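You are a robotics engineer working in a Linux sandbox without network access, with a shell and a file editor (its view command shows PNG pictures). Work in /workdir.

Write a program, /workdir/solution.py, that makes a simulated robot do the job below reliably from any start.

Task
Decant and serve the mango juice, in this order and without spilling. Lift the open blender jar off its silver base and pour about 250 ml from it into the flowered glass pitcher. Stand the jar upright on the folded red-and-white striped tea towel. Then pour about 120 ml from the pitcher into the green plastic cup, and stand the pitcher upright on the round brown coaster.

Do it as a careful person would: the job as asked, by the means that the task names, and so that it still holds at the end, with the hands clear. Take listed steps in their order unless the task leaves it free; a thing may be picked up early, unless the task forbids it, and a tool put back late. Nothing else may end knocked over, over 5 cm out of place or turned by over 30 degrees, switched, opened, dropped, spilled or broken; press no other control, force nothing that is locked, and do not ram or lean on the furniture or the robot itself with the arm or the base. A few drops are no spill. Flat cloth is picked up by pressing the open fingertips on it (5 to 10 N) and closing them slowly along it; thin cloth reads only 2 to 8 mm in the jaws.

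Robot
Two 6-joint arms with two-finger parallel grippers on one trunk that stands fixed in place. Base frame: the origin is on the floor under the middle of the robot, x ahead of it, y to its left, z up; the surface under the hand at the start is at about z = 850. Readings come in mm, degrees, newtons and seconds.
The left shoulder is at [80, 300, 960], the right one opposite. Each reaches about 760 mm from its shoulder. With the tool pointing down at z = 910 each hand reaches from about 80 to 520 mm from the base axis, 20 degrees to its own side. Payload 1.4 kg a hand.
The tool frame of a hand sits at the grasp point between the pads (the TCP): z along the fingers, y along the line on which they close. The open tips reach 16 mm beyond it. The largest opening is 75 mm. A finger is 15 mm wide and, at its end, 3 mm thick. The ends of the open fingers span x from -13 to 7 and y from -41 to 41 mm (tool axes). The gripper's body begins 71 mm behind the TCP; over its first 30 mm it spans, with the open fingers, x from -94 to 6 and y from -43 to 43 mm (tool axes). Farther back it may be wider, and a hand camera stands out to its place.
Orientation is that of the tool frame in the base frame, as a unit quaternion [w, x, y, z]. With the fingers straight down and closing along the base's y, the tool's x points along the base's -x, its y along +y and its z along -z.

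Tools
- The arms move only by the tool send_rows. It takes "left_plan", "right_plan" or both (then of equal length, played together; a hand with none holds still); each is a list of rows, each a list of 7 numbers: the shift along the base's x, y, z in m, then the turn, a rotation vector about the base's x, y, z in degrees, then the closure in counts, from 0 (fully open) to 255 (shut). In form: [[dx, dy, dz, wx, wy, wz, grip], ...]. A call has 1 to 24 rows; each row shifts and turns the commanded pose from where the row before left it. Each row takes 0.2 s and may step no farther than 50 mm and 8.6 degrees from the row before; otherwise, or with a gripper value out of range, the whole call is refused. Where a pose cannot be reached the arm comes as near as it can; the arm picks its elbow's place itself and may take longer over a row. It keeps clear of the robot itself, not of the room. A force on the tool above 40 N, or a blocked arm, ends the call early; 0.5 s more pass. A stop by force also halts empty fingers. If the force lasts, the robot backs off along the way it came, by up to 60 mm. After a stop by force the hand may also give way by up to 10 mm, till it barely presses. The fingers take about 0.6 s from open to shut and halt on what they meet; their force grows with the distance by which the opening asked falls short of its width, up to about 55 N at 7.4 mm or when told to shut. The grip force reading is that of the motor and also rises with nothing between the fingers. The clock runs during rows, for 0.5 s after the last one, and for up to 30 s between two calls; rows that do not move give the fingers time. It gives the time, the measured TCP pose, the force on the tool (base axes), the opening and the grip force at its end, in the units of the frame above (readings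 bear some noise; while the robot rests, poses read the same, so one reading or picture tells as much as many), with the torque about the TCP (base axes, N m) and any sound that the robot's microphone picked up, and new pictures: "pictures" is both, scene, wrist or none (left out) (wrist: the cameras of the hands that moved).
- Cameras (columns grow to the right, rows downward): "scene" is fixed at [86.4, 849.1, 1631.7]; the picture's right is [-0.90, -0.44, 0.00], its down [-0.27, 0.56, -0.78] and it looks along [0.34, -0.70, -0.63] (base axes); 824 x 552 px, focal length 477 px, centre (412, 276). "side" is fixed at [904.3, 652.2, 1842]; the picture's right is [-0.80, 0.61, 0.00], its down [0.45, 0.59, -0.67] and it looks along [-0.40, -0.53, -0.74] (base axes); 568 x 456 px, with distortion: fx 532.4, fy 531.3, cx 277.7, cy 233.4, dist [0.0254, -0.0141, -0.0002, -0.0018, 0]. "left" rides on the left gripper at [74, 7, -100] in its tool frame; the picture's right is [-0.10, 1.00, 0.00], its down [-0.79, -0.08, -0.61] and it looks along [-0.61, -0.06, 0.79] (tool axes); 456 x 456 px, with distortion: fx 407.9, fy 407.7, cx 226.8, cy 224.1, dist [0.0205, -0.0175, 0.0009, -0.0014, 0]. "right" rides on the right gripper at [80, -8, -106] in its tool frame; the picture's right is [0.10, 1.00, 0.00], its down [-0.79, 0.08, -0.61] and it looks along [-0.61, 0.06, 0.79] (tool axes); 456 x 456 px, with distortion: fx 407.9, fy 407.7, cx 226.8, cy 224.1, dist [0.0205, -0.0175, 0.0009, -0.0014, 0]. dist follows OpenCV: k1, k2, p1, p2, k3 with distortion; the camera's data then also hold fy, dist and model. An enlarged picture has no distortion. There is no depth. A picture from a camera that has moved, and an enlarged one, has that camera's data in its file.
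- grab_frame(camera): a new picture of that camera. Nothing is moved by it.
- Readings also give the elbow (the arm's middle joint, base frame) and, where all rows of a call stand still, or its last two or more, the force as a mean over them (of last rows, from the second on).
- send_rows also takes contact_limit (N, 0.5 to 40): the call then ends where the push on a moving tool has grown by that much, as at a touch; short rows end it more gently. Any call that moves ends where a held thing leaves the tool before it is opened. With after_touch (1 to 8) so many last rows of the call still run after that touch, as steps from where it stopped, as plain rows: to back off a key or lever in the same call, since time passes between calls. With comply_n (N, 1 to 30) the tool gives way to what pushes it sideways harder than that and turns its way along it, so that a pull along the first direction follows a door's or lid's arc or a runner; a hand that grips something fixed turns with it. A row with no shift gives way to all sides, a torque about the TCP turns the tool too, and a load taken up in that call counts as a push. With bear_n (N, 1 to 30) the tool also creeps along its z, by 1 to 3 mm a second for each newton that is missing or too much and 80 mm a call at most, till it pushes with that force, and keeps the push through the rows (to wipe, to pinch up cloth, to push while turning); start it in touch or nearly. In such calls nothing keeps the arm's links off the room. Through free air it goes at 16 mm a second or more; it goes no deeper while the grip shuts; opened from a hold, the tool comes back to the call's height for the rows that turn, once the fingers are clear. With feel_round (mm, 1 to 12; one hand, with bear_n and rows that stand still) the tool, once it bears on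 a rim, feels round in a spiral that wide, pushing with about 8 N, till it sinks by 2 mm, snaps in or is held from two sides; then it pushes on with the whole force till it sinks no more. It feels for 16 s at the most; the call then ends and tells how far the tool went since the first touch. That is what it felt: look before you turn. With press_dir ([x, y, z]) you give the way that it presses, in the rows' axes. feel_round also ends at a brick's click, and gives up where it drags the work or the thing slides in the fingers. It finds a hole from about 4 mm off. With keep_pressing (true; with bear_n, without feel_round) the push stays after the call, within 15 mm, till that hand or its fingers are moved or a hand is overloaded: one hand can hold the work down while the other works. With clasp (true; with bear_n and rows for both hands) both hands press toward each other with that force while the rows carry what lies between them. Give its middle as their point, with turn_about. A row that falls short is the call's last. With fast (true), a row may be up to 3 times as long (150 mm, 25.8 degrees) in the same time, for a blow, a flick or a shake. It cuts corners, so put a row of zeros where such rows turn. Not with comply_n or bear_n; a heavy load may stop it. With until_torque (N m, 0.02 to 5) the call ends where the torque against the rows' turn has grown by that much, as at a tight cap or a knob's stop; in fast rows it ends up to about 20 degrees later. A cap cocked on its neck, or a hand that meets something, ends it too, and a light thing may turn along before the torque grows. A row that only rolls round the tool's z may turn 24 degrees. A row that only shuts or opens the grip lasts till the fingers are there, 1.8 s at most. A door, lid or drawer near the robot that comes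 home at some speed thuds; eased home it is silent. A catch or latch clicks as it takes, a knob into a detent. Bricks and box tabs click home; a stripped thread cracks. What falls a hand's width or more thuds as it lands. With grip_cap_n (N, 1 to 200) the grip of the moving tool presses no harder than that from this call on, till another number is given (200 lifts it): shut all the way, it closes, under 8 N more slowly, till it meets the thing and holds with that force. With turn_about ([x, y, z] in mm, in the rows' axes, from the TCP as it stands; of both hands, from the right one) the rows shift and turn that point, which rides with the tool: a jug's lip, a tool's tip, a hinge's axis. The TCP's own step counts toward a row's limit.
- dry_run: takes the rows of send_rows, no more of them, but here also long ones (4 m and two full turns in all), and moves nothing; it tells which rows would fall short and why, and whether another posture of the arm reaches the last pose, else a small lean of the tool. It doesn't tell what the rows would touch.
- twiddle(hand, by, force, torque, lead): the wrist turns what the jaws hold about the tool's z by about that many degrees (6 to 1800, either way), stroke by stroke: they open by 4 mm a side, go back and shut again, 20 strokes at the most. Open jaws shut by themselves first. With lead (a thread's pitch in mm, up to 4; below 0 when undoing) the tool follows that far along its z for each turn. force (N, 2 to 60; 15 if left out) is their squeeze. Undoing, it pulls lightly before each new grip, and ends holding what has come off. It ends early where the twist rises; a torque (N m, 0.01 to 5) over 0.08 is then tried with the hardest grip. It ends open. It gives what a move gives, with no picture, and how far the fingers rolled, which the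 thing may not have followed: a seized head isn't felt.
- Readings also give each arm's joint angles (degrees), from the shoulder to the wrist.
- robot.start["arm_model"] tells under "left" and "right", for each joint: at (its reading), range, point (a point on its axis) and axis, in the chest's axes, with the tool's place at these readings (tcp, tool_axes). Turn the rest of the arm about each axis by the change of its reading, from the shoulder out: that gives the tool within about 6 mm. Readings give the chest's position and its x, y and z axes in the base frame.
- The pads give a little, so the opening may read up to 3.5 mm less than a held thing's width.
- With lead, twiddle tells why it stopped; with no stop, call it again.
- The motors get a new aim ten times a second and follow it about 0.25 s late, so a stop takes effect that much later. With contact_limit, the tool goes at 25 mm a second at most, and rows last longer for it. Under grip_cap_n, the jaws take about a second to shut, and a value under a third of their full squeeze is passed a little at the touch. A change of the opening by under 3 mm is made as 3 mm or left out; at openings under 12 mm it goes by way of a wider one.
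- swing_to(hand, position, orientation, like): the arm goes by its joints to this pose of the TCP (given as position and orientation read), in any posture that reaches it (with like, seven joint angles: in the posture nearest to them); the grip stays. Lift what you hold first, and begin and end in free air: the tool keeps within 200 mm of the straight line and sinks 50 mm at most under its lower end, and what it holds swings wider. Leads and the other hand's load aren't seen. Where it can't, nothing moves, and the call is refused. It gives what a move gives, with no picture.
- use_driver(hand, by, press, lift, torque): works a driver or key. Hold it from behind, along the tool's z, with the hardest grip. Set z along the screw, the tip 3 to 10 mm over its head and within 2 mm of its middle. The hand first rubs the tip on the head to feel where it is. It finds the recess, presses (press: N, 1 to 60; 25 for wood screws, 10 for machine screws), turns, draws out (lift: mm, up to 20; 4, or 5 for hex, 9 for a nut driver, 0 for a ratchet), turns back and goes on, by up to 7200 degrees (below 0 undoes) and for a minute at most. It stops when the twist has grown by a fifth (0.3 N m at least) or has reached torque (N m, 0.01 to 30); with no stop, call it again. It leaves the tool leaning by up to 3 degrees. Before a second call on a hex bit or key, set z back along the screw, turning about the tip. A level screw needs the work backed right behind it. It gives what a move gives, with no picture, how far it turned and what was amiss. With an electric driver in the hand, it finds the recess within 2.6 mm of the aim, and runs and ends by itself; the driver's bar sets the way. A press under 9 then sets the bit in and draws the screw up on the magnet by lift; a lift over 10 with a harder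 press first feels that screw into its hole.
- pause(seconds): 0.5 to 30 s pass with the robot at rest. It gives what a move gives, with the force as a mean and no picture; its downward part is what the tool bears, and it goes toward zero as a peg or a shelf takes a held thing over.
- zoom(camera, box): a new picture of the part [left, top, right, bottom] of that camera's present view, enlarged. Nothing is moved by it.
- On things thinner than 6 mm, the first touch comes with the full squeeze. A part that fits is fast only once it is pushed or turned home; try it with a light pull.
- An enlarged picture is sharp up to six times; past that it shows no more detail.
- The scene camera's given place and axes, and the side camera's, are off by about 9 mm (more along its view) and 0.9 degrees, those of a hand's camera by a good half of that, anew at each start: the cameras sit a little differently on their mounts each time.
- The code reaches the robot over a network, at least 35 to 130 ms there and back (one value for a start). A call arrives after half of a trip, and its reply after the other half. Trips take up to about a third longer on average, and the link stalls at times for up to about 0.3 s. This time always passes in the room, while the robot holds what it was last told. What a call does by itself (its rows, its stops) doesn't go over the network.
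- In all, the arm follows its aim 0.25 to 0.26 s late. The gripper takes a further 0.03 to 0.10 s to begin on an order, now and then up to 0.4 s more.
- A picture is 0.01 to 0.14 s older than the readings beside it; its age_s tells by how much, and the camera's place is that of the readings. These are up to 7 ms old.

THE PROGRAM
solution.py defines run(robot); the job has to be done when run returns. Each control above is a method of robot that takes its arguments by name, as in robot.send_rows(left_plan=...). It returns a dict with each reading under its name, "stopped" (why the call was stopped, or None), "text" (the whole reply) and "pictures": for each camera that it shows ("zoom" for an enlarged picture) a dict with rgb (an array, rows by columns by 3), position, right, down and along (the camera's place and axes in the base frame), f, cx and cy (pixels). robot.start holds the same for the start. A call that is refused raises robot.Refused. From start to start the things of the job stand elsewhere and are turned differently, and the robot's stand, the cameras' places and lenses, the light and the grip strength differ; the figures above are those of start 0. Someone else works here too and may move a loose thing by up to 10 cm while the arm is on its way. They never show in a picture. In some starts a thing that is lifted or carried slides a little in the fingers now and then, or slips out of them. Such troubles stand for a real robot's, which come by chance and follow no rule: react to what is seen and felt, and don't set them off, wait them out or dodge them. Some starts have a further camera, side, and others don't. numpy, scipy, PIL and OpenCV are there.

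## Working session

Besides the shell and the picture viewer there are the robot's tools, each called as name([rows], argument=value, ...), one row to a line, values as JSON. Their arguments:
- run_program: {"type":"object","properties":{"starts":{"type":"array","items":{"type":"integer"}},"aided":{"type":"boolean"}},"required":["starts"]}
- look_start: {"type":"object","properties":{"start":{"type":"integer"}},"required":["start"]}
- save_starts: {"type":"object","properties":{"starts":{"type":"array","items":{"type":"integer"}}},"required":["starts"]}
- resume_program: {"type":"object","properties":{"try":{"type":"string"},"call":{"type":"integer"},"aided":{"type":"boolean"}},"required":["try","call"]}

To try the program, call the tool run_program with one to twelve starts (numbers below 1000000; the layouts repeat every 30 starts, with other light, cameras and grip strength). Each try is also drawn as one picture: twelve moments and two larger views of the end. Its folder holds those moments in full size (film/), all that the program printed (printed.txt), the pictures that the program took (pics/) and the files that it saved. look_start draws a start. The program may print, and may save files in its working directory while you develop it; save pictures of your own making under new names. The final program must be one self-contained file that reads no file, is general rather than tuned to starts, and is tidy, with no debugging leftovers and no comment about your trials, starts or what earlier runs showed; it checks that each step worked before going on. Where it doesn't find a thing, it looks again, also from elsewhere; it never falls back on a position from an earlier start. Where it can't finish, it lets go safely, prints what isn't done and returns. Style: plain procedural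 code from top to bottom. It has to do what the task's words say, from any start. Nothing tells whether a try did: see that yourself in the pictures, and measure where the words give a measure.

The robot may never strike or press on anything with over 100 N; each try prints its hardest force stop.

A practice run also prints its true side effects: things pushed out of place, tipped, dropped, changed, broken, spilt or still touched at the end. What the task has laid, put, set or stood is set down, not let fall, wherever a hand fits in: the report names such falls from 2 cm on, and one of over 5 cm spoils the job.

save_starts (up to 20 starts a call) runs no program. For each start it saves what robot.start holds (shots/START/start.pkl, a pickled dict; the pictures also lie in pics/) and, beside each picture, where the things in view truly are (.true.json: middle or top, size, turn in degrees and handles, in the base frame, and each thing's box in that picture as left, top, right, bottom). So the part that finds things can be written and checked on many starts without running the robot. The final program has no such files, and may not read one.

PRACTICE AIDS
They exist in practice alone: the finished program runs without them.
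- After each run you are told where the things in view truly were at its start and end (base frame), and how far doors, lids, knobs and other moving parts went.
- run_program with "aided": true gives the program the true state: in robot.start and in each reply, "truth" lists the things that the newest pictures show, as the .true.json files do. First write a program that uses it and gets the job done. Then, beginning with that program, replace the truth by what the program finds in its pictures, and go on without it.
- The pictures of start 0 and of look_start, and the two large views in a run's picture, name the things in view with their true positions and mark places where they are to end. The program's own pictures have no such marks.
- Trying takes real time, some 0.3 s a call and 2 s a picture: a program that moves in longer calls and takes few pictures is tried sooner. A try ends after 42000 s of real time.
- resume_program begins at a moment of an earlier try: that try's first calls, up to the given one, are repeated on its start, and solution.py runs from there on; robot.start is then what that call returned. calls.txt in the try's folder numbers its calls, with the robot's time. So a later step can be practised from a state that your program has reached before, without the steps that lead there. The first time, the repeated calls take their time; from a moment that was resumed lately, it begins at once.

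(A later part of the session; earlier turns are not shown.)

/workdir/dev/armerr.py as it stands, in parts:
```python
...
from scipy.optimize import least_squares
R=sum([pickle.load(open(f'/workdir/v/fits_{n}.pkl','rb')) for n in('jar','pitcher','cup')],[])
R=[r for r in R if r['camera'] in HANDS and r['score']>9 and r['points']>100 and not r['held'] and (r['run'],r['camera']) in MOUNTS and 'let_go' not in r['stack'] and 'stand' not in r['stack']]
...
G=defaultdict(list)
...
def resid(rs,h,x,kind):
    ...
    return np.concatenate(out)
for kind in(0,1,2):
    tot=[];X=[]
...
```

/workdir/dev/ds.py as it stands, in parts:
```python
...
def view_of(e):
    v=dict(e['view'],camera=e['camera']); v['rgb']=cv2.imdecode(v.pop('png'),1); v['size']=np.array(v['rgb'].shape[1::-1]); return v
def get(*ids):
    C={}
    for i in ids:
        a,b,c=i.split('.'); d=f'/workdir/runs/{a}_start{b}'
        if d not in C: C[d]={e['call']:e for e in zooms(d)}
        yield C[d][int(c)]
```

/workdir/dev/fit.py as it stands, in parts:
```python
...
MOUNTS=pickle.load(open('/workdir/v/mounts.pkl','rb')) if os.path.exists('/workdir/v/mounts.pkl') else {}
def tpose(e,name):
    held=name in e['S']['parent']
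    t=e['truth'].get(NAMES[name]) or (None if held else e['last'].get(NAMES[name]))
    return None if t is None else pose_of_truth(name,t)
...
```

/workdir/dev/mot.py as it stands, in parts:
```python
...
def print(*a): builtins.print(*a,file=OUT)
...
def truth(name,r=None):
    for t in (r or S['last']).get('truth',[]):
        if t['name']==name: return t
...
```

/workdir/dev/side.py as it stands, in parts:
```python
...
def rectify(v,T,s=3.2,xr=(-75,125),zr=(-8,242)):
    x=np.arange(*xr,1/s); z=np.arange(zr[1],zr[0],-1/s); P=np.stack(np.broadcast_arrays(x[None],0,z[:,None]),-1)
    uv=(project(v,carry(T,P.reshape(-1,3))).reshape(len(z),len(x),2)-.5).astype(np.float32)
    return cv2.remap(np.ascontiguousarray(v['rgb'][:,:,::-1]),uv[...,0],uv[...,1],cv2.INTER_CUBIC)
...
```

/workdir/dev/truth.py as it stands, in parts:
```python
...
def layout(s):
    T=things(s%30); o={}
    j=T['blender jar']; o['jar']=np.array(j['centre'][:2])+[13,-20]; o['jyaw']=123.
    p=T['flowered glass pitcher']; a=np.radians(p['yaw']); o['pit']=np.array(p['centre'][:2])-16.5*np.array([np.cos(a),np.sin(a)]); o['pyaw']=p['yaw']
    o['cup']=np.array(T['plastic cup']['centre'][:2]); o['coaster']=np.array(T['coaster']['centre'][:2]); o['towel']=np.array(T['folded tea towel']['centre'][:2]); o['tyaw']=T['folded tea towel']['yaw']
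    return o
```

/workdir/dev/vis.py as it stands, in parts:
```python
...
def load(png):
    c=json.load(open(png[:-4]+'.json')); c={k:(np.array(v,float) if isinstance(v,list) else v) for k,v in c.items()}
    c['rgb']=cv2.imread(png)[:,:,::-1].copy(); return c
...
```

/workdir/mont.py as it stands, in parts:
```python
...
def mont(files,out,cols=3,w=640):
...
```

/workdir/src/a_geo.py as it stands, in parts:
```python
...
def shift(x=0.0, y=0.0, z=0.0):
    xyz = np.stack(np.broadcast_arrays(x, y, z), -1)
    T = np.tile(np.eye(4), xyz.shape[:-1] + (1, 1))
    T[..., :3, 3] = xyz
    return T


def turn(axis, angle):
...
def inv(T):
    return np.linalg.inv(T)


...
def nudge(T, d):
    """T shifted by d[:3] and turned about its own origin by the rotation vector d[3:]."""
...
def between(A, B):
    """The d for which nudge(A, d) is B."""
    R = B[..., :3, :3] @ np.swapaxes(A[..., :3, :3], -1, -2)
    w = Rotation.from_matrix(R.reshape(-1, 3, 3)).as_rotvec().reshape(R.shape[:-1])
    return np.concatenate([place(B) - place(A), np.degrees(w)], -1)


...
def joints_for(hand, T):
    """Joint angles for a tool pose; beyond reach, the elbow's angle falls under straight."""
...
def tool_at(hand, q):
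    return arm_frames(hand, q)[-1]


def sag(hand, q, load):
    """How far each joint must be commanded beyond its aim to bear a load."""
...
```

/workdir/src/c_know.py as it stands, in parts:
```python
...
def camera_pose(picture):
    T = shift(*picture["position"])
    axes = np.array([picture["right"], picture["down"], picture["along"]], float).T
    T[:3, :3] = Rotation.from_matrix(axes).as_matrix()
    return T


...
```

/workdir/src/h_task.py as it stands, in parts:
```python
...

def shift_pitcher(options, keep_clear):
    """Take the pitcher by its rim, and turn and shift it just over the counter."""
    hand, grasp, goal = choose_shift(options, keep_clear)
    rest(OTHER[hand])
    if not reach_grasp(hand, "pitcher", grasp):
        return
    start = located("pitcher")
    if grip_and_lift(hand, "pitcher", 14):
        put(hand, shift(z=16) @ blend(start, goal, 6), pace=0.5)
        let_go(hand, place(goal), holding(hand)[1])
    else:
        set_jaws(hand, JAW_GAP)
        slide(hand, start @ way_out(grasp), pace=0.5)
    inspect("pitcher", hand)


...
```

```bash
cd /workdir && cat > dev/armerr2.py <<'E'
s=open('/workdir/dev/armerr.py').read(); exec(s[:s.index('for kind in')])
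A=sum([pickle.load(open(f'/workdir/v/fits_{n}.pkl','rb')) for n in('jar','pitcher')],[])
rows=[]
for (run,h),rs in G.items():
    if len(rs)<6: continue
    x=least_squares(lambda x:np.r_[resid(rs,h,x,1),x[:6]/3,x[6:12]/2.5,x[12:]/.5],np.zeros(18),loss='soft_l1',f_scale=2).x
    for r in A:
        if r['run']==run and r['camera']==h and r['holder']==h and r['score']>5 and 'shift_pitcher' not in r['stack'] and r['load'][h][3]>0:
            q=joints_for(h,r['read'][h]); T=r['read'][h]@inv(tool_at(h,q))@tool_at(h,q+x[:6])
            V=T@nudge(MOUNTS[run,h],x[6:12]*[1,1,1,.3,.3,.3])@r['T']; g=inv(V)@T
            true=r['W']@g; dq=joints_for(h,true)-joints_for(h,T); sg=sag(h,q,r['load'][h]); d=between(T,true)
            rows.append(np.r_[d,dq,sg])
            if len(rows)%4==0: print(r['id'],r['name'][:3],round(r['score']),'d',d,'dq',dq,'sag',sg)
rows=np.array(rows); print(np.median(rows,0))
for j in range(6): print(j,np.median(rows[:,6+j]*np.sign(rows[:,12+j])).round(2),np.median(abs(rows[:,12+j])).round(1))
E
python dev/armerr2.py
```

```text
012.1.193 pit 14 d [-3.5  0.9 -6.   0.6  1.5 -2.4] dq [ 0.3 -2.2  3.7 -0.2  2.9 -0.1] sag [ 0.  -3.9 -2.6 -5.7 -2.8  5.2]
012.16.147 jar 7 d [ 1.3  3.4  1.6  0.3  1.5 -0.3] dq [-1.   0.5 -1.8  2.6 -1.3 -0.4] sag [ -0.   -2.   -2.7 -11.1   0.1   4. ]
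012.18.136 jar 10 d [-1.7  3.8 -3.5 -0.9  1.9 -1.8] dq [-0.9 -3.2  0.5  9.7 -2.1  6.5] sag [-0.  -2.4 -2.3 -9.  -1.6  3.8]
012.2.222 pit 7 d [13.   3.5  1.3  1.3  0.7 -1.5] dq [-1.3  2.6 -3.6  1.6 -0.2  1.8] sag [ 0.  -2.5 -2.4 -5.3  3.  -5.5]
012.22.98 jar 7 d [-5.2  7.7 -1.4 -1.6 -2.2  2.3] dq [ 0.9  0.2  1.3 -2.7 -1.6 -2.9] sag [ 0.  -2.1 -2.3 -8.   0.1 -3.6]
012.22.213 pit 10 d [-2.1  5.7 -0.7 -2.4 -0.2  1.7] dq [ 0.7  0.4 -0.  -0.4 -0.9 -2.5] sag [ 0.  -1.6 -2.2 -4.1  1.1 -5.2]
012.29.149 jar 9 d [-3.1  6.7 -0.8 -1.1 -0.5  1.9] dq [ 0.4  0.4 -0.2 -0.  -1.6 -1.1] sag [ 0.  -2.  -2.2 -7.2 -0.2 -3.8]
012.29.268 pit 13 d [-2.3 -0.7  1.7  0.  -0.5 -0. ] dq [-0.5 -0.6  0.4 -0.3 -0.5  0.2] sag [ 0.  -1.7 -2.5 -6.6 -2.   4.9]
012.5.116 jar 11 d [ 1.7  3.3  0.2 -1.2  0.5 -1.5] dq [-1.1  1.1 -1.8  1.6 -2.6  0.7] sag [-0.  -2.  -2.2 -8.   0.4  4. ]
012.5.221 pit 11 d [-1.3 -0.2 -3.1  0.3 -0.1  0.3] dq [ 0.2 -0.2  0.9 -0.8  0.5 -0.3] sag [ -0.   -3.   -3.2 -11.6  -0.1   5.4]
012.8.194 pit 8 d [-1.5  3.1 -3.3  0.   0.5  0.7] dq [ 0.3 -0.2  0.4  0.5 -0.5  0.3] sag [ 0.  -3.1 -2.8 -6.9  1.  -5.4]
012.18.195 pit 16 d [-1.1  3.6  2.1 -0.5 -0.6 -1.5] dq [ 1.4 -0.8  0.6 -0.4  3.  -0.4] sag [  0.   -3.2  -3.4 -11.3  -0.5   5.5]
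[-1.3  2.5 -3.1  0.   0.3  0.1  0.1  0.1  0.1  0.2 -0.5 -0.1  0.  -2.8 -2.8 -9.4 -0.   3.9]
0 0.0 0.0
1 -0.14 2.8
2 -0.13 2.8
3 -0.16 9.4
4 -0.64 1.0
5 -0.04 5.2
```

```bash
cd /workdir && cat > dev/col.py <<'E'
from fit import *
import vis,truth
from collections import defaultdict
C=defaultdict(list); WB=[]
def white(rgb):
    p=rgb[::3,::3].reshape(-1,3).astype(float); p=p[(p.min(1)>0.72*p.max(1))&(p.max(1)<250)]; p=p[p.sum(1)>=np.percentile(p.sum(1),50)]; return np.median(p,0)
for s in range(30):
    Ly=truth.layout(s)
    for cam in('scene','side'):
        c=vis.load(f'/workdir/shots/{s}/pics/000_{cam}.png'); w=white(c['rgb']); WB.append(np.r_[w/w.mean(),w.mean()/100]); im=(c['rgb']/w).astype(np.float32); hsv=cv2.cvtColor(im,cv2.COLOR_RGB2HSV)
        for t in json.load(open(f'/workdir/shots/{s}/pics/000_{cam}.true.json'))['things']:
            b=t.get('box') or t.get('box_px'); l,tp,r,bt=[int(a) for a in b]; p=hsv[max(tp,0):bt,max(l,0):r].reshape(-1,3); p=p[(p[:,1]>.3)&(p[:,2]>.15)]
            if len(p)>40:
                h=(p[:,0]+60)%360-60; C[t['name']].append([np.median(h),*np.median(p[:,1:],0)])
np.set_printoptions(precision=2)
print(np.percentile(WB,[0,50,100],axis=0))
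for k in('plastic cup','coaster','folded tea towel','blender jar','green tray','mango','mango piece'):
    print(k,len(C[k]),*np.percentile(C[k],[3,15,50,85,97],axis=0).T)
E
python dev/col.py; python - <<'E'
import sys; sys.path.insert(0,'/workdir/dev')
from fit import *
from side import rectify
ims=[]
for i in('012.8.12','012.5.8','012.22.8','012.1.12'):
    e=next(get(i)); v=view_of(e); W=tpose(e,'towel'); T=inv(camera_pose(v))@W@shift(z=15)@turn('x',-90)
    ims.append(rectify(v,T,1.6,(-125,125),(-125,125)))
mont(ims,'/workdir/v/m.jpg',4,400)
E
```

```text
Traceback (most recent call last):
  File "/workdir/dev/col.py", line 12, in <module>
    b=t.get('box') or t.get('box_px'); l,tp,r,bt=[int(a) for a in b]; p=hsv[max(tp,0):bt,max(l,0):r].reshape(-1,3); p=p[(p[:,1]>.3)&(p[:,2]>.15)]
                                                                  ^
TypeError: 'NoneType' object is not iterable
```

View /workdir/v/m.jpg

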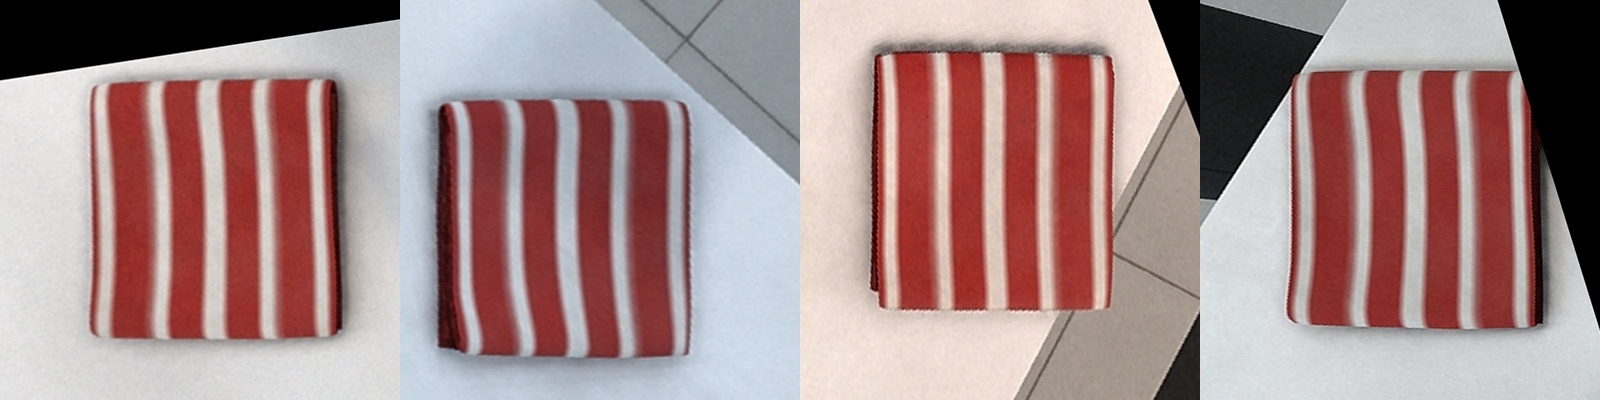

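```bash
cd /workdir && python -c "
import json; print(json.load(open('shots/0/pics/000_side.true.json'))['things'][0])"; sed -i "s/b=t.get('box') or t.get('box_px');/b=[v for k,v in t.items() if 'box' in k or 'pixel' in k or 'px' in k][0];/" dev/col.py; python dev/col.py
```

```text
{'name': 'blender jar', 'centre': [777.0, 170.0, 1116.0], 'size': [176.0, 124.0, 232.0], 'yaw': 123.0, 'tilt': 0, 'foot_top_z': [1000.0, 1232.0], 'handles': [[733.0, 238.0, 1150.0]], 'box': [87, 239, 213, 378]}Traceback (most recent call last):
  File "/workdir/dev/col.py", line 12, in <module>
    b=[v for k,v in t.items() if 'box' in k or 'pixel' in k or 'px' in k][0]; l,tp,r,bt=[int(a) for a in b]; p=hsv[max(tp,0):bt,max(l,0):r].reshape(-1,3); p=p[(p[:,1]>.3)&(p[:,2]>.15)]
      ~~~~~~~~~~~~~~~~~~~~~~~~~~~~~~~~~~~~~~~~~~~~~~~~~~~~~~~~~~~~~~~~~~~^^^
IndexError: list index out of range
```

```bash
cd /workdir && sed -i "s/b=\[v for k,v in t.items() if 'box' in k or 'pixel' in k or 'px' in k\]\[0\];/b=t.get('box',[0,0,0,0]);/" dev/col.py; python dev/col.py
```

```text
[[0.9  0.98 0.95 1.48]
 [0.98 0.99 1.02 1.83]
 [1.06 1.01 1.1  2.13]]
plastic cup 59 [121.02 122.89 126.63 130.81 132.25] [0.37 0.38 0.54 0.59 0.61] [0.26 0.31 0.37 0.42 0.45]
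coaster 59 [30.18 30.9  31.44 31.97 32.36] [0.42 0.44 0.46 0.48 0.48] [0.79 0.86 0.92 0.97 1.02]
folded tea towel 60 [0.47 1.28 2.03 2.89 3.14] [0.58 0.62 0.67 0.69 0.7 ] [0.56 0.6  0.69 0.74 0.77]
blender jar 60 [32.31 32.82 33.69 35.14 37.55] [0.47 0.49 0.54 0.6  0.66] [0.75 0.83 0.87 0.92 1.01]
green tray 36 [ 34.75  40.62 111.34 162.94 166.82] [0.36 0.39 0.43 0.53 0.59] [0.33 0.35 0.38 0.76 0.89]
mango 86 [33.75 39.64 44.55 49.71 51.99] [0.43 0.54 0.69 0.75 0.76] [0.74 0.8  0.89 1.01 1.08]
mango piece 12 [35.21 35.47 37.27 39.66 40.65] [0.55 0.55 0.58 0.64 0.64] [0.68 0.74 0.87 0.96 0.97]
```

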